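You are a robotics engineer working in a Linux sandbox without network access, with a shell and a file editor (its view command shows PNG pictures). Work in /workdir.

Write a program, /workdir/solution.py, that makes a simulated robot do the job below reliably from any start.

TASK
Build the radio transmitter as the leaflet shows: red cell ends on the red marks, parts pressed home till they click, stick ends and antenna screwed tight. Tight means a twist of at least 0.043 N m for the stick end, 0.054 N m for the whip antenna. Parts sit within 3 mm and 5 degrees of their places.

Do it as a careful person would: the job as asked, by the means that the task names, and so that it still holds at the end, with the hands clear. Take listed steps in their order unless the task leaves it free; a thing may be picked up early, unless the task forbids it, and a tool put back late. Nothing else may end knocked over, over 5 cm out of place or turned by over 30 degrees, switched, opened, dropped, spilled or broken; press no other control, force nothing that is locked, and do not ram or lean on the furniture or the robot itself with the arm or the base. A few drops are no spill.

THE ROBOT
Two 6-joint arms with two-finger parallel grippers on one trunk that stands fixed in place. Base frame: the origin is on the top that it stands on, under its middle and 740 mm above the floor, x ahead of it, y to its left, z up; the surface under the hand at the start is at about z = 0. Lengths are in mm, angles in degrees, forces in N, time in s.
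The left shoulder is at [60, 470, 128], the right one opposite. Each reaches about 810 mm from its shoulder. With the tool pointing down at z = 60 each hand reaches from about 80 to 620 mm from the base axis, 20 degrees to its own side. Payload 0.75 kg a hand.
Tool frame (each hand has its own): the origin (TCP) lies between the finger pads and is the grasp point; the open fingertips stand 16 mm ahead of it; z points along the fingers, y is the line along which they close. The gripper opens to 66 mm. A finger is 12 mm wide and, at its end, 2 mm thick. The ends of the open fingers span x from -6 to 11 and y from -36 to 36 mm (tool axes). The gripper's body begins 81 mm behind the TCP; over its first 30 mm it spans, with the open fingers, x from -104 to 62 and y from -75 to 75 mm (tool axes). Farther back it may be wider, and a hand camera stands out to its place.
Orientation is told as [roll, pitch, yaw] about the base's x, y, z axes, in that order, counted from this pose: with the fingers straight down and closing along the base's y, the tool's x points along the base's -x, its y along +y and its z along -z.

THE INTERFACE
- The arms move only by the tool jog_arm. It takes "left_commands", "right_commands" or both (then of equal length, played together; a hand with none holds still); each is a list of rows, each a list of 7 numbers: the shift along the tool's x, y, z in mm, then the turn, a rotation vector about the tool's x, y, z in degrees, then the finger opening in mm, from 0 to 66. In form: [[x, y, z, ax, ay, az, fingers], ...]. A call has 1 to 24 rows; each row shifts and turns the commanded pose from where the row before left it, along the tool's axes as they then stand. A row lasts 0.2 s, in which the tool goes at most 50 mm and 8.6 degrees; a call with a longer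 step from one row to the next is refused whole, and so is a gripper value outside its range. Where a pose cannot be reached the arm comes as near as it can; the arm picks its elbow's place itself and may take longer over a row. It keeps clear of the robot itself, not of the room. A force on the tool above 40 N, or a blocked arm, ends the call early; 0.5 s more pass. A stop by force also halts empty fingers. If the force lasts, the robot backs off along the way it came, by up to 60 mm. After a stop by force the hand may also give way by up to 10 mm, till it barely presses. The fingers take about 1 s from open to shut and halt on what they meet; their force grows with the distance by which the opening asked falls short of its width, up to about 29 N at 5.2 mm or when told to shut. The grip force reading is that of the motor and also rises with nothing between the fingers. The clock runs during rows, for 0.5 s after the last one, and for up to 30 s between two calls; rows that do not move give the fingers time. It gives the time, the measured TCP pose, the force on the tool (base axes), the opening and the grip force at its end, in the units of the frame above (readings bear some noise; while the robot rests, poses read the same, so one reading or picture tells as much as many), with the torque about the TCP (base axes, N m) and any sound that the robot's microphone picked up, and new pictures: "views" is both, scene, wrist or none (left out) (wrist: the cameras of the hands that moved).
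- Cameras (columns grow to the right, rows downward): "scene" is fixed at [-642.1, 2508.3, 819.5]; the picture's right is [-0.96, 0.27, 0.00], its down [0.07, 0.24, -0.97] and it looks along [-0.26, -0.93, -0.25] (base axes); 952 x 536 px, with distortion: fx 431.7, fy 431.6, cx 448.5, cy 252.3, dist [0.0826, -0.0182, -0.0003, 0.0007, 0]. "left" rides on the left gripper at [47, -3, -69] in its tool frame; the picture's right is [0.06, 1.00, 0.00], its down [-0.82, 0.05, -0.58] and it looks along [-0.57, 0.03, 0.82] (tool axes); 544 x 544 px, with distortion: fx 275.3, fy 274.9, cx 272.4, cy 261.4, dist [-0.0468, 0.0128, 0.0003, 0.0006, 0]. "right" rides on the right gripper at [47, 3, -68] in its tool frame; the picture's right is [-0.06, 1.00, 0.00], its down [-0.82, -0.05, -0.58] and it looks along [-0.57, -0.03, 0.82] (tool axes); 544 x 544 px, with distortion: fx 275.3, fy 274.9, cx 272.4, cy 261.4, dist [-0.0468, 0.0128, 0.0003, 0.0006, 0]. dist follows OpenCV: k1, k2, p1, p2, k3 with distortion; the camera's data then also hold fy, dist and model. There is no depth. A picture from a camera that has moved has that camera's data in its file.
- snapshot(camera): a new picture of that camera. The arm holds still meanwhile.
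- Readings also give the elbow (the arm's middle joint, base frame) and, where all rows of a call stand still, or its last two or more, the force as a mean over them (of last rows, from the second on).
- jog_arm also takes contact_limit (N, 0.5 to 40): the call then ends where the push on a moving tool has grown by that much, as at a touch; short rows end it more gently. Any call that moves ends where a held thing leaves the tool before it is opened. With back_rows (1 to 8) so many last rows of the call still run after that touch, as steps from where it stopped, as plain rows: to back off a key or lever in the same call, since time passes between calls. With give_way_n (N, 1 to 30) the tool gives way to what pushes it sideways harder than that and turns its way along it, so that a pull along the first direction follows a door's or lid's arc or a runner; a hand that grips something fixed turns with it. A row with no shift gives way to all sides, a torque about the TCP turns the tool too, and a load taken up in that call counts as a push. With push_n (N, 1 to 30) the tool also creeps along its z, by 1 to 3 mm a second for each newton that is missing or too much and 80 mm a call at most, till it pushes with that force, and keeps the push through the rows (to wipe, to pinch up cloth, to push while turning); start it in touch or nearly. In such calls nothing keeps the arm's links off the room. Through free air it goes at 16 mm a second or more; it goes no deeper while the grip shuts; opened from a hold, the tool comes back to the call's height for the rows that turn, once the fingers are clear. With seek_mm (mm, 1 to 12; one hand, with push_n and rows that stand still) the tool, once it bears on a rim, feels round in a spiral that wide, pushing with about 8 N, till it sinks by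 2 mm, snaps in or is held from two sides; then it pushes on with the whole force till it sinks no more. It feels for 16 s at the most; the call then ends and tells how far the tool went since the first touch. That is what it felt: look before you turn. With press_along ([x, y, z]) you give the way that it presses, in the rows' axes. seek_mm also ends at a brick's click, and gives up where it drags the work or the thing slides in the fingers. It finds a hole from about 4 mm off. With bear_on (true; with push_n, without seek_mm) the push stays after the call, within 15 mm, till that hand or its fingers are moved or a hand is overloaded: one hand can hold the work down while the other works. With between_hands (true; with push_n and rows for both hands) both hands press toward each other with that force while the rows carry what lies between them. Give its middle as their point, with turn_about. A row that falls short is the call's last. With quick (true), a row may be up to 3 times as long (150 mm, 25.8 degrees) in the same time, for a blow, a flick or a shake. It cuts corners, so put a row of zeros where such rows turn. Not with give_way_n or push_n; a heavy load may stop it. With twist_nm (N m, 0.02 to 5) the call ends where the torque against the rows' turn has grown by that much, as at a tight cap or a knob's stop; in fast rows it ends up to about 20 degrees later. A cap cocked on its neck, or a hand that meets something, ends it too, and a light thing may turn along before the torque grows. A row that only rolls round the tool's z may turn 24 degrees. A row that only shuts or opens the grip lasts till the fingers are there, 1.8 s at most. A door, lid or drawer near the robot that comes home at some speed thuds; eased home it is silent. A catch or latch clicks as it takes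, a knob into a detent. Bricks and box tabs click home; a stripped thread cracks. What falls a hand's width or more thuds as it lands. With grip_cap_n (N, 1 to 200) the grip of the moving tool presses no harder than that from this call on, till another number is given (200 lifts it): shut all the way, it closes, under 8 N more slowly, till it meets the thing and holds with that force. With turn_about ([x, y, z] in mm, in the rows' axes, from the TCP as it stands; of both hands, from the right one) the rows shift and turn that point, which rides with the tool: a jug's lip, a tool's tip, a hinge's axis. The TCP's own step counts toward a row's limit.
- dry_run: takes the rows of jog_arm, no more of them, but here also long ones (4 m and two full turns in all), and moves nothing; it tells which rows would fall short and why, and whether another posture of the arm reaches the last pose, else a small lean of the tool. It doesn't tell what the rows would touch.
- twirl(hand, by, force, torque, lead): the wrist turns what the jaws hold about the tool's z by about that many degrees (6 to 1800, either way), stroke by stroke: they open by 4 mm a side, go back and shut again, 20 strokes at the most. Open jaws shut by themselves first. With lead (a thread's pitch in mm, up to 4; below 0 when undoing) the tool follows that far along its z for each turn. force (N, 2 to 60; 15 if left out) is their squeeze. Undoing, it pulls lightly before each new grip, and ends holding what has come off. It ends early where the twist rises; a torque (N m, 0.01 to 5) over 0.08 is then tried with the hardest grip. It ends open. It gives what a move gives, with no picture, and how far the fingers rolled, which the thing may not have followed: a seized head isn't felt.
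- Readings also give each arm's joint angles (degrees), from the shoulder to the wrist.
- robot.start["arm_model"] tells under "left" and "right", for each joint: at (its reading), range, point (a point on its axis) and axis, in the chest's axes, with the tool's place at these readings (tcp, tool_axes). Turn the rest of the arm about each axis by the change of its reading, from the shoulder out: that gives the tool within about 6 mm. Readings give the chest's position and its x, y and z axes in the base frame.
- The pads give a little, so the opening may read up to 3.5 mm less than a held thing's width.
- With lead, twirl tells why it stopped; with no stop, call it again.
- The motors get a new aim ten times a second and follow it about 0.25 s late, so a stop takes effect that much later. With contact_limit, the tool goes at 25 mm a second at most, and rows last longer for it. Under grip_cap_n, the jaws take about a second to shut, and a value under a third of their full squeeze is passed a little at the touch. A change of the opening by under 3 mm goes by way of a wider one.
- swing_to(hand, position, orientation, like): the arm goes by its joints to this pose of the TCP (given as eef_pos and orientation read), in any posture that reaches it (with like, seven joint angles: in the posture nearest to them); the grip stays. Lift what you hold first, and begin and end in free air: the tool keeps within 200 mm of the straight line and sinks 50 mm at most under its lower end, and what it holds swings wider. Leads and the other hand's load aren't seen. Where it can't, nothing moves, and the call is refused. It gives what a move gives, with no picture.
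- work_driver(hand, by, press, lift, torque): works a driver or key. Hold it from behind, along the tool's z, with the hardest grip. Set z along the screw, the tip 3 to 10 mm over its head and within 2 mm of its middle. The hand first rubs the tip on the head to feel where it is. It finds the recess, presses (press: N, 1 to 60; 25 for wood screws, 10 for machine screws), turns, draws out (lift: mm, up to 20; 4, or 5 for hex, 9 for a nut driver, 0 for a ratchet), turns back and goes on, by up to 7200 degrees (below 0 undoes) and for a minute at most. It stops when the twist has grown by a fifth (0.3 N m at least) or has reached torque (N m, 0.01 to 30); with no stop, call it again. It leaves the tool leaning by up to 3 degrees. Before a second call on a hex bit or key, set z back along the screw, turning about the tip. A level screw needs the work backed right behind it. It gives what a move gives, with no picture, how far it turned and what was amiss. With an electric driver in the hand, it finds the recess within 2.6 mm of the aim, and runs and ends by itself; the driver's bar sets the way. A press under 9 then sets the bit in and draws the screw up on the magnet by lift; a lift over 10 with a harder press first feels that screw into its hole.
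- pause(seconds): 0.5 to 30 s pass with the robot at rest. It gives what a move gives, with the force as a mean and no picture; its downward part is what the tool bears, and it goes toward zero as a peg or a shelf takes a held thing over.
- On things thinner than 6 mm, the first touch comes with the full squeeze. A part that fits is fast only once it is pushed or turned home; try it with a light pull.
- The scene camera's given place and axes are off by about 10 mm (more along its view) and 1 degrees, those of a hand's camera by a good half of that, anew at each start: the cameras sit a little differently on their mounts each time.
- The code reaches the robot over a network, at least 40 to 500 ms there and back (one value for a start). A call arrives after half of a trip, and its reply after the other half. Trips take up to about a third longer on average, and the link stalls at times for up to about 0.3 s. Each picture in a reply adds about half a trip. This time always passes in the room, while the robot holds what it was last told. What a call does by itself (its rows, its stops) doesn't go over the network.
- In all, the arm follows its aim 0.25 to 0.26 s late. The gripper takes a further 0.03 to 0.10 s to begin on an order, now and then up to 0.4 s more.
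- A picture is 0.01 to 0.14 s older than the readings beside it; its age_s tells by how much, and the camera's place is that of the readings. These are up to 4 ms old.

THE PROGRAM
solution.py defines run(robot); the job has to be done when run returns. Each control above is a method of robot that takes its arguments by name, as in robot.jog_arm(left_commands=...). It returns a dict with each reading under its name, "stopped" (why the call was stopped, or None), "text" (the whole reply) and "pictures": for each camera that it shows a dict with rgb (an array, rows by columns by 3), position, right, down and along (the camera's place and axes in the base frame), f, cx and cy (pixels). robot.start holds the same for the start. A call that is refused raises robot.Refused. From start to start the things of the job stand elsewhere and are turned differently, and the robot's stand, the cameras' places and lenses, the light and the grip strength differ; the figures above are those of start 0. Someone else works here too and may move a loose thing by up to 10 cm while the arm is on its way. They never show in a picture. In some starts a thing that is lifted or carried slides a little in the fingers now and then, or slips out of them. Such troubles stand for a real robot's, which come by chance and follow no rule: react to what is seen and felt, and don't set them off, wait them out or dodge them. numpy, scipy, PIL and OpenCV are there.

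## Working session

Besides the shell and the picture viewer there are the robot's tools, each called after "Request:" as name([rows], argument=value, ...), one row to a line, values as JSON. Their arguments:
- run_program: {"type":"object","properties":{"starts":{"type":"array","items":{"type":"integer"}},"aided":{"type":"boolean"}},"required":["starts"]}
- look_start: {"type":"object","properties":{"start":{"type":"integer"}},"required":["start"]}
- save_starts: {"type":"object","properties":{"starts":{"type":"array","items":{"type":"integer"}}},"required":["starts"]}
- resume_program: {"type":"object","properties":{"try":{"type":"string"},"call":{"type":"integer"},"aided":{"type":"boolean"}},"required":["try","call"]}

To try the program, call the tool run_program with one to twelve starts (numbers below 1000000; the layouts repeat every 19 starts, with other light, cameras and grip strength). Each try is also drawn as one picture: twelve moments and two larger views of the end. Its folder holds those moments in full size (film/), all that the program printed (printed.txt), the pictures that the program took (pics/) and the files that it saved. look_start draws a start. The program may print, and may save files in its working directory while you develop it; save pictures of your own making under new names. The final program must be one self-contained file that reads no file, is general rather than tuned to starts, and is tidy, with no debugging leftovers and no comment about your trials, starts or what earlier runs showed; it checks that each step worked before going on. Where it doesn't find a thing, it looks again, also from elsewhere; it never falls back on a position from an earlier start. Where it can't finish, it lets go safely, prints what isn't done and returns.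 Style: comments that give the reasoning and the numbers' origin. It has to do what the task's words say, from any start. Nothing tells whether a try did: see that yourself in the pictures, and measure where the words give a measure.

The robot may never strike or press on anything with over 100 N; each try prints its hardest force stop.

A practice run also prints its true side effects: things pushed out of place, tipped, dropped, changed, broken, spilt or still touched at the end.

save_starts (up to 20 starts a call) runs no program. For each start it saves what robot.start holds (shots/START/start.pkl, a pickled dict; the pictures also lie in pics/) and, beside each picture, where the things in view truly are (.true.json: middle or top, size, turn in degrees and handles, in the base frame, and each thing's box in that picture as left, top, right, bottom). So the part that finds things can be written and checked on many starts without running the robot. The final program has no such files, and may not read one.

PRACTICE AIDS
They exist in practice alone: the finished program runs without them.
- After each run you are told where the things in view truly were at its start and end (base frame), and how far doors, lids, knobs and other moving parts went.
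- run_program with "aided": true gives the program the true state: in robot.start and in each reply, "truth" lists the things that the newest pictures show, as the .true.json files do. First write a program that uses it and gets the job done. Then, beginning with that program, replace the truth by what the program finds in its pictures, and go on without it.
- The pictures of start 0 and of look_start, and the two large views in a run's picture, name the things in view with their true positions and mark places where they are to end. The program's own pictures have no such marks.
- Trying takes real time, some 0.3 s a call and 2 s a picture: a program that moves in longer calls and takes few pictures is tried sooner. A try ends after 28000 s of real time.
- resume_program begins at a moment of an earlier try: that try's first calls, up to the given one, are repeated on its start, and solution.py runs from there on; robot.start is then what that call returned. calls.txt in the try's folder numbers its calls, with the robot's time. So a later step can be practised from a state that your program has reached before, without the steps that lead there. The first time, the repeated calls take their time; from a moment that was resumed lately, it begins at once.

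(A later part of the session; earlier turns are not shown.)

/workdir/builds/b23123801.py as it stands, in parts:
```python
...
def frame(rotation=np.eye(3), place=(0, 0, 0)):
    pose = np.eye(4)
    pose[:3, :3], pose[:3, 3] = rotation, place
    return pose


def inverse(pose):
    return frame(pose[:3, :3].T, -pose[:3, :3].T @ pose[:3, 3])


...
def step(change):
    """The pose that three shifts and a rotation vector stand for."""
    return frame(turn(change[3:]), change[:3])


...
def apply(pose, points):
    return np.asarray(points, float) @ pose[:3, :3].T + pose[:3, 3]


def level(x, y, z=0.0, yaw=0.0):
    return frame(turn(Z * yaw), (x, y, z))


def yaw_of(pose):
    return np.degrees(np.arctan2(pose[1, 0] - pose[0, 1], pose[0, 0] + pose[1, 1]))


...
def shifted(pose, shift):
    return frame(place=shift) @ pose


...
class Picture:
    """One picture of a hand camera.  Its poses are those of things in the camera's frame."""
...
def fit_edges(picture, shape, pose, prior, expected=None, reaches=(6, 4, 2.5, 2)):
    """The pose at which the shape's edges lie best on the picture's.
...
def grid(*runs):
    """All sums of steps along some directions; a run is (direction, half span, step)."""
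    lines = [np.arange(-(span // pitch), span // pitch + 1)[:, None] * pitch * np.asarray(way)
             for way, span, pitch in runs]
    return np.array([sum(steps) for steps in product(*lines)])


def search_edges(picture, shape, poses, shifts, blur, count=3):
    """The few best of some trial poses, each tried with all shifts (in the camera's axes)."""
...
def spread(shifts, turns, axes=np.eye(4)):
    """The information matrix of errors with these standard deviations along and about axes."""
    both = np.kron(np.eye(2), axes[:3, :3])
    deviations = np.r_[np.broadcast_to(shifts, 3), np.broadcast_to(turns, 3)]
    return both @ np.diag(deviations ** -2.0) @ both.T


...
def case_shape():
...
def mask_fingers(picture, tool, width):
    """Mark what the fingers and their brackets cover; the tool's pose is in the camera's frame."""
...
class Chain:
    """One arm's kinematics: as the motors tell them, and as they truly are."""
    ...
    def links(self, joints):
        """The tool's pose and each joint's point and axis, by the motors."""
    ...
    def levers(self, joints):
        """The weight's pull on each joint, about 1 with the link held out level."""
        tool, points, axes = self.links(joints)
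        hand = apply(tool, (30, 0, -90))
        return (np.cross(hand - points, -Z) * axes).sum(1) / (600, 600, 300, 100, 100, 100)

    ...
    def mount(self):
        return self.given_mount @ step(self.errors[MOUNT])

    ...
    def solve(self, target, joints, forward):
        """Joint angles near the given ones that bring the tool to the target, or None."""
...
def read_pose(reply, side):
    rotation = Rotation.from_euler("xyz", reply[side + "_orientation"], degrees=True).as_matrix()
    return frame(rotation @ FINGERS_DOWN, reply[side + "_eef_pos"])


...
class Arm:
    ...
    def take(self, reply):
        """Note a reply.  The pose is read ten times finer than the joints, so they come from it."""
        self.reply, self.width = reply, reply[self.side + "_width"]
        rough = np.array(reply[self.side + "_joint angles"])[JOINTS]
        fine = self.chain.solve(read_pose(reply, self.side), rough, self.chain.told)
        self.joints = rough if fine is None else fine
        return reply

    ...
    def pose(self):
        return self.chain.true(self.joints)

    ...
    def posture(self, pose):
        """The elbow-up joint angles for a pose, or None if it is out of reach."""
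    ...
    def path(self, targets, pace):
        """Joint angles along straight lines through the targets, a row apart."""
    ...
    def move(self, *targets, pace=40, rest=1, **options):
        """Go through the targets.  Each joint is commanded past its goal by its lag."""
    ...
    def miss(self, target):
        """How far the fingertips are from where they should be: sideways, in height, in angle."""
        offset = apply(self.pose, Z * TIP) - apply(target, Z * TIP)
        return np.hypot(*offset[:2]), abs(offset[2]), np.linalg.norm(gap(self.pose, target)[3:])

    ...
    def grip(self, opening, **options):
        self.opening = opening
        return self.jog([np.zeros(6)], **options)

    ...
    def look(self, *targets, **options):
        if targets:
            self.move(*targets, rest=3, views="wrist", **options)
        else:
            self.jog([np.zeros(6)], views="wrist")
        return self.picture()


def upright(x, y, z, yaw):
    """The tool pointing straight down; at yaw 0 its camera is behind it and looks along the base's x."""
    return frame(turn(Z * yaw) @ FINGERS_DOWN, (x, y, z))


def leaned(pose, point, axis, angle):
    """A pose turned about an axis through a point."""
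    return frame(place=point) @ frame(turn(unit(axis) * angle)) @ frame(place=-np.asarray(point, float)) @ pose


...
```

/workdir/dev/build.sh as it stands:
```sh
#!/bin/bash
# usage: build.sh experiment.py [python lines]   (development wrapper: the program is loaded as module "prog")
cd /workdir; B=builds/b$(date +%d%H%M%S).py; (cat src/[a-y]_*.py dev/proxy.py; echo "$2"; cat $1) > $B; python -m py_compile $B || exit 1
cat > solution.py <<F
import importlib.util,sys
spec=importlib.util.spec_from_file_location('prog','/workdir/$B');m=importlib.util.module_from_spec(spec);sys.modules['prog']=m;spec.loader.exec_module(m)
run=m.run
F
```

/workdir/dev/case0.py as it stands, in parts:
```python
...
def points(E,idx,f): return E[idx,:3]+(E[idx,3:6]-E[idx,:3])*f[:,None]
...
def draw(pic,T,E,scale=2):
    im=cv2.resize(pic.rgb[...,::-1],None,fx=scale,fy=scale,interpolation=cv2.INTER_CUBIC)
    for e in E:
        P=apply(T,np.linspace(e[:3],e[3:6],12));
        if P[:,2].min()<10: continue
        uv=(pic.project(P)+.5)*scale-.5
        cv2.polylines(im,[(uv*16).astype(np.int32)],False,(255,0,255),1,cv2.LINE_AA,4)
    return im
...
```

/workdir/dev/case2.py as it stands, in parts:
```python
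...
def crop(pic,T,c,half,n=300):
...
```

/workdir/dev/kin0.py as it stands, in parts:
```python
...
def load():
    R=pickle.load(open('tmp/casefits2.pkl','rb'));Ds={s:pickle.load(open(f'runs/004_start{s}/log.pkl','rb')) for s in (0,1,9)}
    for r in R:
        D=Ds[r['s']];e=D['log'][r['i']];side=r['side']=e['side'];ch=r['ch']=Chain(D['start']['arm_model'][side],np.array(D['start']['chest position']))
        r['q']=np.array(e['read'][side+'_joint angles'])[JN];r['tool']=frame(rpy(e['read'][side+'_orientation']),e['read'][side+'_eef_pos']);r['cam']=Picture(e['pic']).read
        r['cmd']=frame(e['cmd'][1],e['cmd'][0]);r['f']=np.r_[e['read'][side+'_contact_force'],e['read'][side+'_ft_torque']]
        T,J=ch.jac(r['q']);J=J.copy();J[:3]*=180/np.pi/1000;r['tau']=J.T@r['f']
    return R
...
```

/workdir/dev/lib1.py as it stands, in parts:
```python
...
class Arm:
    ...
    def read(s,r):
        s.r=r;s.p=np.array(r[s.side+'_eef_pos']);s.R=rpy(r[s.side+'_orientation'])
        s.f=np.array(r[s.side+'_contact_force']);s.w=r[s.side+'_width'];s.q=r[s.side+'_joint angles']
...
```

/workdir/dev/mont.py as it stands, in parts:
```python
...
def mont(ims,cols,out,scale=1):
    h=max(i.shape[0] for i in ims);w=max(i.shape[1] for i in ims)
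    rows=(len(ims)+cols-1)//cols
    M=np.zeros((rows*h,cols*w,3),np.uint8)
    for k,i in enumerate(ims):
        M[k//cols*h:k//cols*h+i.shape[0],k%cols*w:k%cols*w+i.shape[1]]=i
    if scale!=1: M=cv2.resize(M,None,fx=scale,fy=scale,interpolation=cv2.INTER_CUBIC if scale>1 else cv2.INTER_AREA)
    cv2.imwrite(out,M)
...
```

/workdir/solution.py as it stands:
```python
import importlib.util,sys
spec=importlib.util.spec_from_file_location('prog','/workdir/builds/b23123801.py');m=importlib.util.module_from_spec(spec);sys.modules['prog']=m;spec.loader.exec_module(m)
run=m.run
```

Request:
run_program(starts=[0], aided=true)

```text
start 0: the program ran to its end; ended at 310 s after 161 calls; force stops 0; side effects: none; picture: runs/008_start0/film.png
truly, at the start (base frame, mm): transmitter case middle [334.0, 50.0, 20.0], turned -90.0 degrees; stick gimbal middle [489.0, 283.0, 23.0], turned -86.0 degrees; screen module middle [235.0, 196.0, 11.0], turned -81.0 degrees; gimbal bezel middle [310.0, 246.0, 8.0], turned 152.0 degrees; stick end middle [468.0, 207.0, 8.0], turned -179.0 degrees; button module middle [211.0, -307.0, 14.0], turned 172.0 degrees; trim wheel middle [507.0, -55.0, 8.0], turned 178.0 degrees; round cell middle [102.0, -30.0, 9.0], turned -158.0 degrees; gimbal bezel middle [98.0, 92.0, 8.0], turned -10.0 degrees; stick end middle [393.0, -71.0, 8.0], turned -162.0 degrees; button module middle [364.0, -212.0, 14.0], turned -86.0 degrees; trim wheel middle [437.0, -215.0, 8.0], turned -92.0 degrees; round cell middle [219.0, -5.0, 9.0], turned -114.0 degrees; battery cover middle [444.0, -28.0, 11.0], turned -97.0 degrees; whip antenna middle [490.0, -190.0, 48.0], turned -90.0 degrees; drone battery middle [290.0, -280.0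, 11.0], turned -84.0 degrees
truly, at the end (base frame, mm): transmitter case middle [334.0, 50.0, 20.0], turned -90.0 degrees; stick gimbal middle [489.0, 283.0, 23.0], turned -86.0 degrees; stick gimbal middle [171.0, 247.0, 23.0], turned 12.0 degrees; screen module middle [235.0, 196.0, 11.0], turned -81.0 degrees; gimbal bezel middle [310.0, 246.0, 8.0], turned 152.0 degrees; stick end middle [468.0, 207.0, 8.0], turned -179.0 degrees; button module middle [211.0, -307.0, 14.0], turned 172.0 degrees; trim wheel middle [507.0, -55.0, 8.0], turned 178.0 degrees; round cell middle [102.0, -30.0, 9.0], turned -158.0 degrees; gimbal bezel middle [98.0, 92.0, 8.0], turned -10.0 degrees; stick end middle [393.0, -71.0, 8.0], turned -162.0 degrees; button module middle [364.0, -212.0, 14.0], turned -86.0 degrees; trim wheel middle [437.0, -215.0, 8.0], turned -92.0 degrees; round cell middle [219.0, -5.0, 9.0], turned -114.0 degrees; battery cover middle [444.0, -28.0, 11.0], turned -97.0 degrees; whip antenna middle [490.0, -190.0, 48.0], turned -90.0 degrees
```

```bash
cd /workdir; tail -20 $(ls -d runs/* | tail -1)/log.txt; cd dev; python - <<'E'
from core import *
C=calls(last());A=[];y=[]
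for (a,b) in zip(C[1:],C[2:]):
    if 'clock' in b[3] and 'clock' in a[3]:
        n=len(b[2].get('left_commands',b[2].get('right_commands',[])));A.append([1,n,len(b[3]['pictures'])]);y.append([b[2]['real'],b[3]['clock']-a[3]['clock']])
print(np.linalg.lstsq(np.array(A,float),np.array(y),rcond=None)[0],np.sum(y,0),C[-1][2]['at'])
E
```

```text
[37 89s] left 583 [1.75 1.55 0.17] [0.32 1.45 0.28] [1.25 1.44 0.23] [1.96 0.58 0.27] [1.39 2.89 0.16]
[43 96s] left 543 [1.34 5.32 0.36] [0.33 1.48 0.08] [0.85 0.43 0.14] [0.5  0.39 0.19] [1.91 2.39 0.18]
[50 108s] left 543 [1.25 3.27 0.38] [1.19 0.75 0.34] [1.3  3.15 0.29] [0.65 1.35 0.29] [0.75 0.55 0.17]
[57 118s] left 555 [1.59 3.22 0.44] [1.56 2.91 0.36] [0.79 0.1  0.42] [0.4  1.81 0.25] [1.05 2.93 0.4 ]
[63 127s] left 523 [1.06 0.41 0.37] [0.86 0.07 0.17] [0.31 0.56 0.1 ] [0.55 0.88 0.25] [0.64 0.77 0.1 ]
[69 134s] left 554 [0.18 3.28 0.38] [0.29 3.18 0.38] [1.09 1.85 0.19] [1.12 3.16 0.18] [0.76 2.56 0.15]
[75 142s] left 326 [1.59 1.14 0.78] [0.66 0.21 0.4 ] [1.4  0.37 0.06] [1.36 0.49 0.28] [0.91 0.41 0.18]
[81 150s] left 580 [2.33 1.42 0.78] [1.02 8.26 1.04] [0.13 4.09 0.44] [0.84 2.05 0.12] [1.01 1.25 0.1 ]
[87 158s] left 572 [2.15 6.08 0.41] [0.69 0.82 0.32] [0.98 0.62 0.03] [0.6  1.   0.13] [1.22 3.62 0.29]
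[94 169s] left 564 [0.92 3.79 0.83] [0.82 6.65 0.49] [0.62 1.54 0.35] [0.56 3.33 0.32] [0.86 1.62 0.28]
[101 179s] right 312 [0.92 0.99 0.27] [0.17 0.03 0.21] [0.79 0.44 0.17] [1.42 1.75 0.66] [0.76 0.19 0.16]
[107 187s] right 589 [0.47 4.72 0.55] [0.57 4.5  0.47] [0.65 9.15 0.82] [0.19 4.9  0.47] [0.4  6.71 0.6 ]
[114 197s] right 556 [0.73 1.85 0.43] [0.83 2.34 0.3 ] [0.95 2.14 0.44] [1.09 1.05 0.41] [0.22 1.4  0.27]
[120 203s] right 449 [1.19 0.12 0.31] [0.56 0.52 0.3 ] [1.59 1.4  0.31] [1.66 0.45 0.53] [0.44 0.86 0.38]
[127 214s] right 534 [1.53 1.8  0.16] [1.38 1.91 0.16] [0.61 1.21 0.16] [1.15 0.08 0.32] [1.38 0.41 0.13]
[134 225s] right 574 [1.51 5.58 0.65] [0.5  8.66 0.57] [0.52 3.33 0.37] [0.62 2.94 0.51] [2.   4.71 0.97]
[140 233s] right 428 [1.4  2.69 0.38] [0.74 0.16 0.09] [0.54 0.46 0.2 ] [0.14 0.43 0.13] [0.37 0.11 0.19]
[146 239s] right 532 [1.71 1.36 0.33] [0.95 1.98 0.31] [0.64 1.04 0.21] [0.77 0.03 0.27] [1.05 2.06 0.13]
[153 250s] right 574 [1.75 4.76 0.51] [1.07 2.27 0.61] [1.69 4.21 0.53] [0.05 3.83 0.33] [0.05 1.21 0.24]
[159 257s] right 474 [0.7  2.19 0.36] [0.46 0.66 0.29] [1.73 0.23 0.32] [1.42 0.13 0.25] [0.55 0.35 0.25]
[[ 0.63  0.61]
 [ 0.13  0.2 ]
 [ 1.19 -0.01]] [255.99 309.6 ] 260.86244320869446
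```

```bash
cd /workdir/dev; cat > t6.py <<'E'
from core import *
def track(run):
    C=calls(run);st=C[0][3];ch={s:Chain(st,s) for s in('left','right')};aim={};out=[];prev={}
    for n,name,kw,r in C[1:]:
        s=kw.get('hand') or ('left' if 'left_commands' in kw else 'right')
        if 'clock' not in r: continue
        c=ch[s];q=c.solve(read_pose(r,s),np.array(r[s+'_joint angles'])[JOINTS],c.told);before=aim.get(s);path=[]
        if name=='swing_to': aim[s]=frame(Rotation.from_euler('xyz',kw['orientation'],degrees=True).as_matrix()@FINGERS_DOWN,kw['position'])
        elif name=='jog_arm' and s in aim:
            for row in kw[s+'_commands']: aim[s]=aim[s]@step(np.array(row[:6]));path.append(aim[s])
        if s not in aim or q is None: continue
        qa=c.solve(aim[s],q,c.told)
        if s in prev and qa is not None: out.append(dict(n=n,s=s,q=q,qa=qa,dq=q-prev[s][0],da=qa-prev[s][1],lever=c.levers(q),rows=len(path),r=r,path=path,c=c,dt=r['clock']-prev[s][2]))
        if qa is not None: prev[s]=q,qa,r['clock']
    return out
if __name__=='__main__':
  for e in track(last()):
    if 75<e['n']<95 or 101<e['n']<108 or 127<e['n']<135: print(e['n'],e['rows'],'da',e['da'],'dq',e['dq'],'lag',e['qa']-e['q'],'f',e['r'][e['s']+'_contact_force'][2])
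E
python t6.py
```

```text
Traceback (most recent call last):
  File "/workdir/dev/t6.py", line 17, in <module>
    for e in track(last()):
             ~~~~~^^^^^^^^
  File "/workdir/dev/t6.py", line 3, in track
    C=calls(run);st=C[0][3];ch={s:Chain(st,s) for s in('left','right')};aim={};out=[];prev={}
                                  ~~~~~^^^^^^
  File "/workdir/src/d_chain.py", line 23, in __init__
    self.given_mount = inverse(read_pose(start, side)) @ Picture(start["pictures"][side]).read_pose
                                                         ~~~~~~~^^^^^^^^^^^^^^^^^^^^^^^^^
  File "/workdir/src/b_vision.py", line 25, in __init__
    self.colours = cv2.GaussianBlur(shot["rgb"].astype(np.float32), (0, 0), 0.7)
                                    ~~~~^^^^^^^
KeyError: 'rgb'
```

```bash
cd /workdir/dev; python - <<'E'
s=open('core.py').read()
s=s.replace("    except Exception: return out","""    except Exception: pass
    for n,name,kw,r in out:
        for k,p in r['pictures'].items(): r['pictures'][k]=Lazy(p,path=f'{run}/pics/{n:03d}_{k}.png')
    return out
class Lazy(dict):
    def __missing__(s,k):
        if k!='rgb': raise KeyError(k)
        return cv2.imread(s['path'])[...,::-1].copy()""")
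open('core.py','w').write(s)
E
python t6.py; ls $(ls -d ../runs/* | tail -1)/pics | head -20 | tr '\n' ' '
```

```text
76 20 da [   4.67   57.1   -84.89    0.04   27.84 -116.72] dq [   4.95   56.79  -82.78    0.14   26.78 -116.34] lag [ 0.15  0.28 -1.7   0.08  0.53 -0.09] f -1.6
77 2 da [-0.35  0.26 -1.12  0.    0.35 -0.41] dq [-0.1   1.19 -2.86  0.04  1.6  -0.6 ] lag [-0.1  -0.64  0.04  0.04 -0.71  0.1 ] f -1.6
78 2 da [-0.17 -2.    1.69 -0.13 -0.93  0.  ] dq [-0.2  -0.06  1.43 -0.   -1.08 -0.2 ] lag [-0.08 -2.58  0.29 -0.09 -0.56  0.3 ] f 1.3
79 2 da [ 0.   -0.58 -0.63 -0.06 -0.06  0.57] dq [ 0.03 -0.37 -0.12 -0.21 -0.13  0.53] lag [-0.11 -2.79 -0.22  0.06 -0.48  0.34] f -0.8
80 2 da [-0.01 -0.12 -0.    0.17  0.06 -0.5 ] dq [-0.01 -0.17 -0.08  0.05 -0.11 -0.3 ] lag [-0.11 -2.73 -0.14  0.19 -0.31  0.14] f -0.7
81 4 da [-0.02 -0.29  3.32  0.07 -2.53 -0.  ] dq [-0.02 -0.18  2.    0.14 -1.82 -0.  ] lag [-0.11 -2.84  1.18  0.12 -1.02  0.14] f 1.7
82 21 da [  -2.96   -1.06   -8.69   -0.21    9.3  -132.39] dq [  -2.93   -1.42   -7.01   -0.1     8.4  -132.25] lag [-0.14 -2.47 -0.5   0.01 -0.13 -0.  ] f -3.3
83 4 da [-0.03 -1.73 12.16  0.   -9.72  0.  ] dq [-0.19 -1.9  12.12  0.02 -9.82 -0.24] lag [ 0.02 -2.31 -0.45 -0.02 -0.03  0.24] f 0.9
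84 2 da [ 0.33  2.04 -1.46 -0.    0.75 -0.  ] dq [ 0.22  0.03 -1.05 -0.13  0.63 -0.09] lag [ 0.13 -0.29 -0.86  0.12  0.09  0.32] f -2.3
85 2 da [-0.23  0.11 -0.33  0.09  0.21  0.29] dq [-0.    0.01 -0.06  0.11  0.04  0.3 ] lag [-0.09 -0.19 -1.13  0.1   0.26  0.32] f -2.7
86 2 da [-0.07  0.1  -0.28 -0.    0.17  0.  ] dq [-0.06  0.2  -0.66 -0.01  0.36  0.04] lag [-0.1  -0.29 -0.75  0.1   0.06  0.28] f -2.2
87 5 da [-0.02 -2.18  3.33  0.   -2.77  0.  ] dq [-0.06 -0.11  2.   -0.02 -2.08 -0.15] lag [-0.06 -2.35  0.58  0.12 -0.63  0.43] f 1.0
88 24 da [ -5.41  -1.49  -5.5    0.     6.49 146.67] dq [ -5.33  -1.28  -5.14  -0.01   6.48 146.52] lag [-0.13 -2.56  0.23  0.13 -0.62  0.58] f -2.7
89 10 da [-2.06  2.24 -2.86 -0.    2.75 55.  ] dq [-1.99  0.5  -2.77  0.06  2.5  55.14] lag [-0.21 -0.82  0.13  0.07 -0.37  0.43] f -0.4
90 4 da [-0.14 -3.15 10.82  0.   -9.14  0.  ] dq [-0.28 -0.72  9.66  0.04 -8.17  0.07] lag [-0.06 -3.25  1.3   0.02 -1.34  0.37] f 1.2
91 2 da [ 0.33 -0.12  0.69  0.   -0.64  0.  ] dq [ 0.08 -0.35  1.16 -0.17 -1.17  0.08] lag [ 0.18 -3.02  0.83  0.2  -0.8   0.29] f 1.4
92 2 da [ 0.03 -0.02 -1.18  0.04  0.9  -0.  ] dq [ 0.03 -0.33 -0.4   0.05  0.59  0.02] lag [ 0.18 -2.72  0.05  0.19 -0.49  0.26] f -0.2
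93 2 da [-0.   -0.    0.94  0.07 -0.6  -0.  ] dq [ 0.   -0.03  0.4  -0.04 -0.45  0.1 ] lag [ 0.18 -2.69  0.59  0.3  -0.64  0.16] f 1.4
94 4 da [ 0.    0.04  1.99  0.06 -2.07 -0.  ] dq [ 0.12 -0.17  2.27 -0.04 -2.19  0.13] lag [ 0.06 -2.49  0.31  0.4  -0.52  0.03] f 1.1
102 23 da [  -7.66   64.15  -95.59   -0.     31.19 -148.36] dq [  -7.44   65.09  -95.78    0.15   31.36 -148.3 ] lag [ 0.02 -0.94  0.42 -0.01 -0.56 -0.09] f -1.7
103 2 da [ 0.48 -1.6   0.8   0.02 -0.53 -0.  ] dq [ 0.22 -0.1   0.29  0.01 -0.34  0.01] lag [ 0.28 -2.44  0.93  0.   -0.75 -0.1 ] f -0.5
104 2 da [ 0.04 -0.68  0.56 -0.09 -0.3  -0.  ] dq [ 0.12 -0.12  0.19 -0.22 -0.15 -0.12] lag [ 0.19 -3.    1.29  0.13 -0.9   0.02] f 0.5
105 2 da [-0.3  -0.18  0.4   0.07 -0.18 -0.  ] dq [-0.07 -0.15  1.18  0.19 -0.66 -0.05] lag [-0.04 -3.04  0.52  0.02 -0.42  0.06] f 1.4
106 2 da [-0.   -0.04 -0.96  0.01  0.44 -0.  ] dq [-0.03 -0.09 -0.66 -0.05  0.39 -0.04] lag [-0.01 -2.99  0.22  0.07 -0.37  0.1 ] f 1.4
107 3 da [ 0.25 -0.64  3.91  0.   -2.94  0.  ] dq [ 0.05 -0.58  3.75 -0.01 -3.03  0.11] lag [ 0.19 -3.05  0.39  0.08 -0.29 -0.01] f -0.1
128 24 da [  8.03   5.36 -16.2   -0.    10.4  160.17] dq [  7.78   5.1  -14.6    0.02   9.5  159.71] lag [ 0.23 -0.22 -1.2   0.02  0.36  0.69] f -0.7
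129 16 da [  4.53   7.53 -17.38   0.13   9.84  99.72] dq [  4.6    8.1  -18.52   0.    10.46  99.79] lag [ 0.15 -0.79 -0.06  0.15 -0.25  0.62] f -2.9
130 4 da [ 0.02 -3.96 12.32  0.   -9.85  0.14] dq [ 0.04 -1.21 10.87  0.05 -9.09  0.53] lag [ 0.13 -3.54  1.39  0.11 -1.02  0.23] f 1.8
131 2 da [ 0.   -0.12  0.86 -0.   -0.41 -0.45] dq [ 0.01 -0.79  2.01  0.04 -1.32 -0.01] lag [ 0.13 -2.87  0.24  0.06 -0.11 -0.2 ] f 1.7
132 2 da [-0.   -0.02 -1.33 -0.    0.7  -0.15] dq [ 0.08 -0.   -1.01 -0.13  0.84 -0.02] lag [ 0.05 -2.89 -0.08  0.2  -0.25 -0.33] f -1.9
133 2 da [-0.17 -0.    0.58  0.03  0.   -0.13] dq [-0.02  0.05 -0.16  0.07  0.16 -0.41] lag [-0.1  -2.94  0.66  0.16 -0.42 -0.05] f 0.4
134 4 da [-0.05 -0.12  2.69  0.   -2.44  0.5 ] dq [-0.03 -0.09  2.8  -0.05 -2.18  0.05] lag [-0.13 -2.97  0.55  0.2  -0.68  0.4 ] f 1.1
000_left.json 000_left.png 000_right.json 000_right.png 000_scene.json 000_scene.png 002_left.json 002_left.png 004_left.json 004_left.png 007_left.json 007_left.png 010_right.json 010_right.png 013_right.json 013_right.png 015_right.json 015_right.png 018_left.json 018_left.png 
```

```bash
cd /workdir/dev; head -12 $(ls -d ../runs/* | tail -1)/calls.txt | cut -c1-150; cat > t7.py <<'E'
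from t6 import *
E=track(last())
for s in('left','right'):
  L=[e for e in E if e['s']==s];tau=[]
  for e in L:
    T,p,a=e['c'].links(e['q']);F=np.array(e['r'][s+'_contact_force']);M=np.array(e['r'][s+'_ft_torque'])
    tau.append(np.cross(a,T[:3,3]-p)@F/1000+a@M)
  tau=np.array(tau);lag=np.array([e['qa']-e['q'] for e in L]);lev=np.array([e['lever'] for e in L])
  for j in range(6):
    A=np.c_[lag[:,j],lev[:,j],np.ones(len(L))];k=np.linalg.lstsq(A,tau[:,j],rcond=None)[0];print(s,j,'tau=k*lag+..',k,'res',(tau[:,j]-A@k).std().round(3),'tau sd',tau[:,j].std().round(3),'lag pct',np.percentile(lag[:,j],[10,30,50,70,90]))
E
python t7.py
```

```text
1 0.8 s swing_to
2 3.4 s jog_arm
3 4.6 s jog_arm
4 5.4 s jog_arm
5 6.6 s jog_arm
6 7.4 s jog_arm
7 9.0 s jog_arm
8 9.8 s swing_to
9 12.4 s jog_arm
10 13.6 s jog_arm
11 14.3 s jog_arm
12 15.6 s jog_arm
left 0 tau=k*lag+.. [-0.18  0.   -0.01] res 0.247 tau sd 0.251 lag pct [-0.26 -0.11 -0.04  0.18  0.3 ]
left 1 tau=k*lag+.. [ 0.12  0.68 -0.22] res 0.671 tau sd 0.686 lag pct [-2.8  -2.53 -1.68 -0.67 -0.25]
left 2 tau=k*lag+.. [-1.47 -0.42  0.32] res 0.926 tau sd 1.291 lag pct [-0.79 -0.13  0.05  0.48  0.84]
left 3 tau=k*lag+.. [-0.13  0.07 -0.  ] res 0.103 tau sd 0.105 lag pct [-0.04  0.01  0.07  0.12  0.19]
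left 4 tau=k*lag+.. [1.08 0.18 0.08] res 0.826 tau sd 0.923 lag pct [-0.73 -0.55 -0.23  0.    0.13]
left 5 tau=k*lag+.. [-0.01 -0.16  0.  ] res 0.022 tau sd 0.022 lag pct [-0.21  0.1   0.26  0.33  0.46]
right 0 tau=k*lag+.. [-0.25  0.    0.  ] res 0.22 tau sd 0.223 lag pct [-0.13 -0.    0.14  0.18  0.24]
right 1 tau=k*lag+.. [ 0.05  0.6  -0.36] res 0.65 tau sd 0.66 lag pct [-2.89 -2.36 -1.07 -0.39 -0.16]
right 2 tau=k*lag+.. [-1.68 -0.38  0.05] res 0.947 tau sd 1.247 lag pct [-0.73 -0.24 -0.04  0.21  0.42]
right 3 tau=k*lag+.. [-0.14 -0.    0.01] res 0.094 tau sd 0.096 lag pct [-0.07  0.03  0.1   0.14  0.25]
right 4 tau=k*lag+.. [ 0.54  0.03 -0.08] res 0.911 tau sd 0.93 lag pct [-0.54 -0.33 -0.1   0.09  0.33]
right 5 tau=k*lag+.. [-0.01 -0.29  0.01] res 0.021 tau sd 0.021 lag pct [-0.11 -0.01  0.14  0.28  0.49]
```

```bash
cd /workdir; python - <<'E'
s=open('dev/core.py').read()
s=s.replace("""    for n,name,kw,r in out:
        for k,p in r['pictures'].items(): r['pictures'][k]=Lazy(p,path=f'{run}/pics/{n:03d}_{k}.png')
""","""    for n,name,kw,r in out:
        for k,p in r['pictures'].items(): r['pictures'][k]=Lazy(p,path=f'{run}/p{n:04d}_{k}.png')
""")
open('dev/core.py','w').write(s)
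E
cat > dev/proxy.py <<'E'
import pickle,time,sys
np.set_printoptions(precision=2,suppress=True,linewidth=190)
PROXY=None
def the_proxy(): return PROXY
class Proxy:
    def __init__(s,robot,n=0):
        global PROXY;PROXY=s
        s.r=robot;s.start=robot.start;s.Refused=robot.Refused;s.n=n;s.f=open('calls.pkl','wb');s.log=open('log.txt','w');s.t0=time.time();s.dump('start',{},robot.start)
    def __reduce__(s): return the_proxy,()
    def dump(s,name,kw,r):
        r=dict(r)
        for k,p in (r.get('pictures') or {}).items():
            if k!='scene': cv2.imwrite(f'p{s.n:04d}_{k}.png',p['rgb'][...,::-1])
        r['pictures']={k:{a:b for a,b in p.items() if a!='rgb'} for k,p in (r.get('pictures') or {}).items()};pickle.dump((s.n,name,kw,r),s.f);s.f.flush()
    def say(s,*a):
        print('[%d %.0fs]'%(s.n,time.time()-s.t0),*[('%.2f'%x if isinstance(x,float) else x) for x in a],file=s.log);s.log.flush()
    def save(s,obj): pickle.dump(obj,open(f'state{s.n}.pkl','wb'));s.say('STATE saved')
    def __getattr__(s,name):
        def f(**kw):
            t=time.time();r=getattr(s.r,name)(**kw);s.n+=1;s.dump(name,dict(kw,real=time.time()-t,at=t-s.t0),r)
            if 'text' in r and (extra(r) or r.get('stopped')): s.say('   *',name,r.get('stopped'),extra(r))
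            return r
        return f
def say(*a): PROXY.say(*a)
def keep(tag,*items):
    with open('fits.pkl','ab') as f: pickle.dump((PROXY.n,tag,*items),f)
STD=('clock','chest','left_','right_','left joints','right joints','truth')
def extra(r): return [l for l in r['text'].split('\n') if not l.startswith(STD)]
E
cat > dev/xlib.py <<'E'
SPEC=dict(screen=((44,34),11.5,20,30),button=((16,14),11.5,20,30),gimbal=((40,40),11.5,20,30),bezel=((52,52),5,30,41),wheel=((17,17),4,30,40),end=((14,14),4,56,66),cell=((65,17.5),3.5,20.4,33.5),cover=((161,29),10,20.4,38),antenna=((12,12),22,30,39))
NAMES={'screen module':'screen','button module':'button','stick gimbal':'gimbal','gimbal bezel':'bezel','trim wheel':'wheel','stick end':'end','round cell':'cell','battery cover':'cover','whip antenna':'antenna'}
class Lab:
    def __init__(s,robot):
        s.robot=robot;s.arms={k:Arm(robot,k) for k in('left','right')};s.placed=[]
        s.park={'left':upright(250,330,200,-40),'right':upright(250,-330,200,40)}
    def restore(s,robot,path):
        n,A,s.case,s.truth=pickle.load(open(path,'rb'));s.arms={}
        for k,(c,lag,aim,ris) in A.items():
            a=s.arms[k]=Arm.__new__(Arm);a.robot,a.side,a.chain,a.lag,a.aim,a.rising,a.opening=robot,k,c,lag,aim,ris,66.;a.wrist_in_tool=apply(inverse(c.tool_at_home),c.points[4]);a.take(robot.start)
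        s.robot=robot;s.placed=[];s.park={'left':upright(250,330,200,-40),'right':upright(250,-330,200,40)}
    def grasp(s,kind,yaw,lean=0,dx=None):
        h=SPEC[kind][1];dx=(0 if kind in('end','antenna','wheel') else 2.5) if dx is None else dx
        G=upright(0,0,h+TIP,yaw)@frame(place=(-dx,0,0))
        return leaned(G,(0,0,h+3),G[:3,1],-lean)
    def high(s,a,T,z=130):
        for zz in range(z,40,-10):
            H=shifted(T,Z*(zz-T[2,3]))
            if a.posture(H) is not None: return H
    def pick(s,a,kind,P,G):
        sh=SHAPES[kind]();w=SPEC[kind][0][int(abs(G[1,1])>.5)];a.opening=min(66,w+16)
        a.move(s.high(a,a.pose),s.high(a,P@G));pic=a.look(shifted(P@G,Z*(45 if kind!='antenna' else 60)));E=inverse(pic.camera)@P
        T=search_edges(pic,sh,[E],grid((E[:3,0],7,1),(E[:3,1],7,1)),3)[0];rnd=kind in('wheel','end','antenna')
        f=fit_edges(pic,sh,T,spread((5,5,.7),(.3,.3,.1 if rnd else 5)));keep('pick',a.side,kind,f.pose,a.chain.mount(),a.width);Q=pic.camera@f.pose;say('pick',kind,'support',f.support,gap(P,Q))
        Q=level(*Q[:2,3],P[2,3],yaw_of(Q));T=Q@G;a.move(shifted(T,Z*22),pace=20,rest=2);say(' over',np.array(a.miss(shifted(T,Z*22))))
        a.move(shifted(T,Z*3),pace=8,rest=3);o=[np.array(a.miss(shifted(T,Z*3)))]
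        for i in range(3):
            a.move(T,pace=8,rest=3);o.append(np.array(a.miss(T)))
            if np.all(o[-1]<(1,1,.8)): break
        say(' down',*o);a.grip(0);say(' width',a.width,'in hand by plan',gap(inverse(G),inverse(a.pose)@Q));held=inverse(a.pose)@Q
        pic=a.look(shifted(T,Z*15),shifted(T,Z*50),pace=15);return s.in_hand(a,kind,pic,held,inverse(G))
    def in_hand(s,a,kind,pic,held,ref):
        sh=SHAPES[kind]();M=inverse(a.chain.mount());E=M@held;rnd=kind in('wheel','end','antenna')
        T=search_edges(pic,sh,[E],grid((M[:3,0],3,1),(M[:3,1],2,1),(M[:3,2],3,1.5)),3)[0]
        f=fit_edges(pic,sh,T,spread((3,3,3),(2,2,.1 if rnd else 2)));keep('held',a.side,kind,f.pose,a.chain.mount(),a.width);H=inverse(M)@f.pose
        say(' held',f.support,f.votes,'vs ideal',gap(ref,H),'sd',np.sqrt(np.diag(np.linalg.inv(f.information+1e-2*np.eye(6)))),'w',a.width);return H
    def scene(s):
        sh=case_shape()
        for k,T in s.placed: sh.add(SHAPES[k](),T)
        return sh
    def see_case(s,a,pic,kind=None,held=None):
        E=inverse(pic.camera)@s.case;sh=s.scene()
        if kind: sh.add(SHAPES[kind](),inverse(s.case)@a.pose@held,edges=False)
        T=search_edges(pic,sh,[E],grid((E[:3,0],6,1),(E[:3,1],6,1)),3)[0]
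        f=fit_edges(pic,sh,T,spread((5,5,1),(.3,.3,2)));keep('case',a.side,list(s.placed),f.pose,a.chain.mount(),a.width);C=pic.camera@f.pose;say(' case',f.support,f.votes,gap(s.case,C));return C
    def over(s,a,kind,held,site):
        rim=SPEC[kind][3];S=level(site[0],site[1],0,site[2]);T=s.case@S@inverse(held)
        a.move(s.high(a,a.pose),s.high(a,T));pic=a.look(shifted(T,Z*(rim+15)),pace=25)
        held=s.in_hand(a,kind,pic,held,held);C=s.see_case(a,pic,kind,held);s.case=level(*C[:2,3],0,yaw_of(C))
        s.C,s.S,s.held,s.kind=C,S,held,kind;T=shifted(C@S@inverse(held),Z*(rim+4));o=[]
        for i in range(3):
            a.move(T,pace=6,rest=3);o.append(np.array(a.miss(T)))
            if np.all(o[-1]<(.6,2.5,.8)): break
        say(' above',*o);s.where(a,'ready')
    def where(s,a,tag):
        say('  ',tag,gap(s.C@s.S,a.pose@s.held),'F',np.array(a.reply[a.side+'_contact_force']),'M',np.array(a.reply[a.side+'_ft_torque']),'w',a.width,'t',a.reply['clock'])
    def down(s,a): return (a.pose[:3,:3].T@-Z).tolist()
    def push(s,a,n,rows=3,**kw):
        a.jog([np.zeros(6)]*rows,push_n=n,press_along=s.down(a),**kw);a.aim=None;s.where(a,'push %s %s'%(n,kw))
    def check(s,a):
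        pic=a.look();H=s.in_hand(a,s.kind,pic,s.held,s.held);C=s.see_case(a,pic,s.kind,H);say('   seen at',gap(C@s.S,a.pose@H));s.held=H;s.C=C
    def release(s,a):
        a.grip(min(66,a.width+9));s.where(a,'open');up=-np.array(s.down(a));a.jog([np.r_[up*12,0,0,0]]*4);a.aim=None;s.where(a,'up')
        pic=a.look();C=s.see_case(a,pic);sh=SHAPES[s.kind]();E=inverse(pic.camera)@C@s.S@level(0,0,SPEC[s.kind][2])
        T=search_edges(pic,sh,[E],grid((E[:3,0],3,1),(E[:3,1],3,1),(E[:3,2],12,1)),3)[0];sh.add(case_shape(),inverse(s.S@level(0,0,SPEC[s.kind][2])),edges=False)
        f=fit_edges(pic,sh,T,spread(3,(2,2,.1 if s.kind in('wheel','end','antenna') else 2)));keep('left',a.side,s.kind,f.pose,a.chain.mount(),a.width);R=inverse(C)@pic.camera@f.pose;say('   LEFT AT',f.support,gap(s.S,R));s.placed.append((s.kind,s.S@level(0,0,R[2,3])))
    def part(s,kind,near):
        return level(near[0],near[1],5*(kind=='antenna'),near[2])
E
cat > dev/x2.py <<'E'
def run(robot):
    robot=Proxy(robot,31);L=Lab.__new__(Lab);L.restore(robot,'/workdir/runs/008_start0/state.pkl');a=L.arms['left']
    for kind,P,yaw,site in (('screen',(235,196,-81),90,(0,12,0)),('gimbal',(171,247,12),0,(-56,16,90)),('cell',(219,-5,-114),0,(-40,-42,0))):
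        H=L.pick(a,kind,L.part(kind,P),L.grasp(kind,yaw));L.over(a,kind,H,site);robot.save(L)
        L.push(a,10,seek_mm=4);L.check(a);L.push(a,20,rows=8);L.check(a);L.release(a);robot.save(L)
E
cat dev/xlib.py dev/x2.py > tmp/x.py; dev/build.sh tmp/x.py
```

```text
(no output)
```

Request:
resume_program(try="008_start0", call=31, aided=true)

```text
start 0: the program ran to its end; ended at 188 s after 59 calls; force stops 0; side effects: none; picture: runs/009_start0/film.png
truly, at the start (base frame, mm): transmitter case middle [334.0, 50.0, 20.0], turned -90.0 degrees; stick gimbal middle [489.0, 283.0, 23.0], turned -86.0 degrees; screen module middle [235.0, 196.0, 11.0], turned -81.0 degrees; gimbal bezel middle [310.0, 246.0, 8.0], turned 152.0 degrees; stick end middle [468.0, 207.0, 8.0], turned -179.0 degrees; button module middle [211.0, -307.0, 14.0], turned 172.0 degrees; trim wheel middle [507.0, -55.0, 8.0], turned 178.0 degrees; round cell middle [102.0, -30.0, 9.0], turned -158.0 degrees; gimbal bezel middle [98.0, 92.0, 8.0], turned -10.0 degrees; stick end middle [393.0, -71.0, 8.0], turned -162.0 degrees; button module middle [364.0, -212.0, 14.0], turned -86.0 degrees; trim wheel middle [437.0, -215.0, 8.0], turned -92.0 degrees; round cell middle [219.0, -5.0, 9.0], turned -114.0 degrees; battery cover middle [444.0, -28.0, 11.0], turned -97.0 degrees; whip antenna middle [490.0, -190.0, 48.0], turned -90.0 degrees; drone battery middle [290.0, -280.0, 11.0], turned -84.0 degrees
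truly, at the end (base frame, mm): transmitter case middle [332.0, 47.0, 20.0], turned -89.0 degrees; stick gimbal middle [489.0, 283.0, 23.0], turned -86.0 degrees; stick gimbal middle [342.0, 103.0, 43.0], turned 1.0 degrees; screen module middle [338.0, 48.0, 31.0], turned -89.0 degrees; stick end middle [468.0, 207.0, 8.0], turned -179.0 degrees; button module middle [211.0, -307.0, 14.0], turned 172.0 degrees; trim wheel middle [507.0, -55.0, 8.0], turned 178.0 degrees; round cell middle [102.0, -30.0, 9.0], turned -158.0 degrees; gimbal bezel middle [98.0, 92.0, 8.0], turned -10.0 degrees; stick end middle [393.0, -71.0, 8.0], turned -162.0 degrees; button module middle [364.0, -212.0, 14.0], turned -86.0 degrees; trim wheel middle [437.0, -215.0, 8.0], turned -92.0 degrees; round cell middle [284.0, 87.0, 29.0], turned -89.0 degrees; battery cover middle [444.0, -28.0, 11.0], turned -97.0 degrees; whip antenna middle [490.0, -190.0, 48.0], turned -90.0 degrees; drone battery middle [290.0, -280.0, 11.0], turned -84.0 degrees
```

```bash
cd /workdir; cat $(ls -d runs/* | tail -1)/log.txt
```

```text
[33 4s] pick screen support 0.96 [1.68 6.66 0.26 0.   0.06 0.06]
[34 5s]  over [1.69 0.81 0.15]
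[36 7s]  down [0.86 1.18 0.03] [0.23 0.1  0.19]
[37 9s]  width 42.90 in hand by plan [ 0.48 -0.38  0.92  0.1  -0.2  -0.56]
[38 12s]  held 0.94 272.94 vs ideal [ 0.13  0.03  1.17  0.18 -0.13 -0.12] sd [0.04 0.03 0.04 0.07 0.14 0.06] w 42.90
[40 17s]  held 0.82 238.61 vs ideal [-0.07  0.04 -0.09  0.11  0.2   0.05] sd [0.04 0.05 0.05 0.1  0.13 0.07] w 42.90
[40 17s]  case 0.91 304.00 [-0.13  0.17 -0.    0.01 -0.05  0.05]
[43 21s]  above [1.6  1.72 0.11] [1.17 2.38 0.29] [1.05 1.2  0.19]
[43 21s]    ready [ 0.55  0.91 32.8  -0.09 -0.04  0.16] F [ 2.3 -4.  -0.2] M [0.06 0.06 0.01] w 42.90 t 101.80
[43 21s] STATE saved
[44 29s]    * jog_arm stopped in row 3 (left hand): it sank and bears again, or is held from two sides; the commanded pose is now the measured one ['the left tool went since the first touch: [0.2, -0.3, -4.6]', 'heard: snap', 'stopped in row 3 (left hand): it sank and bears again, or is held from two sides; the commanded pose is now the measured one']
[44 29s]    push 10 {'seek_mm': 4} [ 1.36  1.12 21.33  0.82 -1.41 -0.02] F [-1.6  0.1 -1.4] M [-0.01 -0.11 -0.02] w 42.90 t 108.20
[45 31s]  held 0.73 212.44 vs ideal [-0.33  1.81 -1.76  2.3  -0.02 -0.08] sd [0.07 0.04 0.07 0.08 0.23 0.11] w 42.90
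[45 31s]  case 0.82 199.00 [ 1.11  0.93  0.2  -0.03 -0.05 -0.1 ]
[45 31s]    seen at [-0.06  2.02 19.4   3.17 -1.42  0.04]
[46 34s]    push 20 {} [ 0.04  2.3  19.28  3.53 -2.04  0.05] F [-4.8  6.5 21.1] M [1.   0.52 0.02] w 42.90 t 111.20
[47 36s]  held 0.77 223.10 vs ideal [ 0.29 -1.95  1.96 -2.72  0.05  0.06] sd [0.05 0.06 0.06 0.11 0.14 0.07] w 42.90
[47 36s]  case 0.82 199.00 [ 1.08  1.11  0.16 -0.06 -0.1  -0.1 ]
[47 36s]    seen at [ 0.31  0.03 21.17  0.84 -1.95  0.06]
[48 37s]    open [ 4.78  0.07 21.82  1.17 -2.98  0.26] F [-1.9 -0.3 18.3] M [0.53 0.26 0.06] w 52.20 t 113.10
[49 38s]    up [ 1.44 -2.12 42.26 -0.28 -0.58  0.05] F [-0.2  2.4 -1.5] M [-0.1  -0.02 -0.01] w 51.80 t 114.40
[50 40s]  case 0.75 322.00 [ 1.34  0.78  0.1  -0.06 -0.09 -0.08]
[50 40s]    LEFT AT 0.95 [ 0.14 -0.2  21.36  0.31 -1.75  0.15]
[50 40s] STATE saved
[53 44s] pick gimbal support 0.89 [ 6.78 -2.44  0.21  0.09  0.23  0.16]
[54 45s]  over [0.53 0.18 0.42]
[56 48s]  down [0.39 0.19 0.38] [0.18 0.36 0.09]
[57 49s]  width 38.90 in hand by plan [ 0.03 -0.63  0.87 -0.21 -0.07  0.03]
[58 52s]  held 0.82 175.55 vs ideal [ 0.3  -0.11  1.1  -0.1   1.14  0.27] sd [0.03 0.04 0.04 0.08 0.09 0.07] w 38.90
[60 58s]  held 0.66 142.22 vs ideal [ 0.12  0.06 -0.07  0.04 -1.16 -0.18] sd [0.06 0.04 0.05 0.08 0.11 0.09] w 38.90
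[60 58s]  case 0.69 170.60 [ 1.58  1.68  0.16  0.95 -0.68 -0.21]
[63 62s]  above [0.75 1.25 0.34] [0.82 1.35 0.55] [1.04 1.35 0.39]
[63 62s]    ready [ 1.13  0.47 32.65  0.18  0.12  0.33] F [ 2.5 -2.3  0. ] M [0.05 0.1  0.01] w 38.90 t 137.30
[63 62s] STATE saved
[64 74s]    * jog_arm stopped in row 3 (left hand): it sank and bears again, or is held from two sides; the commanded pose is now the measured one ['the left tool went since the first touch: [-6.5, 0.4, -9.3]', 'stopped in row 3 (left hand): it sank and bears again, or is held from two sides; the commanded pose is now the measured one']
[64 74s]    push 10 {'seek_mm': 4} [-3.59 -1.19 21.43 -0.73 -1.1   0.33] F [ 0.7 -0.3  5.4] M [0.27 0.18 0.  ] w 38.90 t 145.90
[65 76s]  held 0.66 138.88 vs ideal [ 1.51  0.03 -0.69  0.29 -1.5   0.23] sd [0.03 0.06 0.07 0.11 0.08 0.08] w 38.90
[65 76s]  case 0.70 133.34 [ 0.67 -3.21 -0.54  0.42  0.19  0.88]
[65 76s]    seen at [ 1.91 -0.45 20.74 -1.32 -3.11 -0.28]
[66 79s]    push 20 {} [ 2.37 -0.6  20.94 -2.06 -3.65 -0.07] F [-5.9  7.7 21.4] M [0.72 0.46 0.13] w 38.90 t 148.90
[67 81s]  held 0.69 146.35 vs ideal [-1.81  0.1   0.74  0.22  3.65 -0.08] sd [0.05 0.04 0.05 0.09 0.11 0.08] w 38.90
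[67 81s]  case 0.71 136.27 [ 0.65 -2.96 -0.48  0.41  0.12  0.93]
[67 81s]    seen at [ 0.41 -0.52 21.57 -1.78 -0.01 -0.16]
[68 83s]    open [ 0.42 -5.24 22.23 -2.72 -0.44 -0.19] F [-1.8  0.8 14.8] M [0.41 0.28 0.11] w 47.80 t 150.80
[69 84s]    up [-2.7  -0.06 40.81  0.03  1.35 -0.34] F [-0.4  0.5 -2.7] M [-0.08  0.   -0.02] w 47.80 t 152.10
[70 85s]  case 0.58 225.43 [ 1.25 -3.5   0.06  0.78 -0.74  0.63]
[70 85s]    LEFT AT 0.88 [-0.06 -0.42 20.8   0.86  2.    0.1 ]
[70 85s] STATE saved
[73 92s] pick cell support 0.89 [-2.78  7.22 -0.25 -0.    0.16  0.04]
[74 93s]  over [0.99 0.3  0.43]
[76 96s]  down [0.39 0.5  0.46] [0.71 0.52 0.35]
[77 96s]  width 16.30 in hand by plan [-0.99  0.31  0.49  0.24  0.04 -0.32]
[78 99s]  held 0.88 104.60 vs ideal [-1.2   0.13  0.67  0.25  0.95 -0.27] sd [0.08 1.52 0.11 9.88 0.2  0.06] w 16.30
[80 104s]  held 0.45 53.17 vs ideal [ 0.22  0.09 -0.29 -0.01 -0.49  0.06] sd [0.11 1.52 0.15 9.88 0.27 0.09] w 16.30
[80 104s]  case 0.79 192.18 [ 0.69 -3.97  0.03 -0.46  0.38  0.84]
[83 109s]  above [1.14 0.47 0.31] [0.68 0.23 0.29] [0.34 0.05 0.23]
[83 109s]    ready [-0.1  -0.58 37.45  0.12  0.07 -0.19] F [ 2.2 -3.5 -2.1] M [-0.06 -0.07 -0.02] w 16.30 t 176.50
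[83 109s] STATE saved
[84 114s]    * jog_arm stopped in row 3 (left hand): it sank and bears again, or is held from two sides; the commanded pose is now the measured one ['the left tool went since the first touch: [-0.2, 0.0, -4.8]', 'heard: snap', 'stopped in row 3 (left hand): it sank and bears again, or is held from two sides; the commanded pose is now the measured one']
[84 114s]    push 10 {'seek_mm': 4} [ 0.11  0.6  20.41  0.92 -1.29  0.1 ] F [0.8 0.4 5. ] M [ 0.04 -0.05 -0.03] w 16.30 t 180.80
[85 116s]  held 0.35 42.07 vs ideal [-0.97  0.16  1.07 -0.01  0.63 -0.48] sd [0.15 1.52 0.19 9.88 0.34 0.12] w 16.30
[85 116s]  case 0.75 79.71 [ 0.08  0.21 -0.39 -0.29 -0.53 -0.08]
[85 116s]    seen at [-0.65  0.54 22.64  0.75  0.26 -0.3 ]
[86 119s]    push 20 {} [-0.4   0.98 21.48  1.2  -0.57 -0.2 ] F [-4.9  8.8 21.5] M [ 0.31  0.17 -0.01] w 16.30 t 183.80
[87 122s]  held 0.36 42.21 vs ideal [-0.57  0.    0.49 -0.    2.08 -0.1 ] sd [0.17 1.52 0.23 9.88 0.42 0.14] w 16.30
[87 122s]  case 0.74 75.07 [-0.22  0.58 -0.51 -0.33 -0.52  0.01]
[87 122s]    seen at [-0.64  0.75 22.04  1.24  1.5  -0.37]
[88 123s]    open [ 0.01  2.72 19.76  1.43  1.39 -0.37] F [-2.2  6.7  9.4] M [ 0.07  0.09 -0.03] w 25.40 t 185.70
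[89 125s]    up [-2.    0.38 43.2  -0.03  3.68 -0.38] F [-0.2  0.3 -3.4] M [-0.06 -0.07  0.  ] w 25.30 t 187.00
[90 126s]  case 0.56 131.38 [ 0.2   0.28  0.29 -0.01 -0.14  0.09]
[90 126s]    LEFT AT 0.40 [-0.21  0.9  20.15  0.01 -2.73  0.47]
[90 126s] STATE saved
```

```bash
cd /workdir/dev; cat > see.py <<'E'
from core import *
def fits(run):
    out=[];f=open(run+'/fits.pkl','rb')
    try:
        while 1: out.append(pickle.load(f))
    except Exception: return out
def show(run,ns,crop=(0,400,0,544),scale=1.1,cols=3,dots=True):
    C={c[0]:c for c in calls(run)};F=fits(run);ims=[]
    for n in ns:
        side=list(C[n][3]['pictures'])[0];pic=Picture(C[n][3]['pictures'][side]);items=[]
        for m,tag,sd,what,T,mount,w in [f[:7] for f in F if f[0]==n]:
            mask_fingers(pic,inverse(mount),w)
            if tag=='case':
                sh=case_shape()
                for k,P in what: sh.add(SHAPES[k](),P)
            else: sh=SHAPES[what]()
            items.append((sh,T))
        im=draw(pic,items if dots else [],3,mask=dots);im=im[crop[0]*3:crop[1]*3,crop[2]*3:crop[3]*3];im=cv2.resize(im,None,fx=scale/3,fy=scale/3,interpolation=cv2.INTER_AREA);cv2.putText(im,str(n),(5,22),0,.8,(0,0,255),2);ims.append(im)
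    mont(ims,cols,'/workdir/tmp/a.png')
if __name__=='__main__':
    import argparse;p=argparse.ArgumentParser();p.add_argument('n',nargs='+',type=int);p.add_argument('-r',default=last());p.add_argument('-c',default='0,400,0,544');p.add_argument('-s',type=float,default=1.1);p.add_argument('-k',type=int,default=3);p.add_argument('-p',action='store_true');a=p.parse_args()
    show(a.r if '/' in a.r else glob.glob('/workdir/runs/'+a.r+'*')[0],a.n,tuple(map(int,a.c.split(','))),a.s,a.k,not a.p)
E
python see.py 40 47 50 60 67 70 80 87 90
```

```text
(no output)
```

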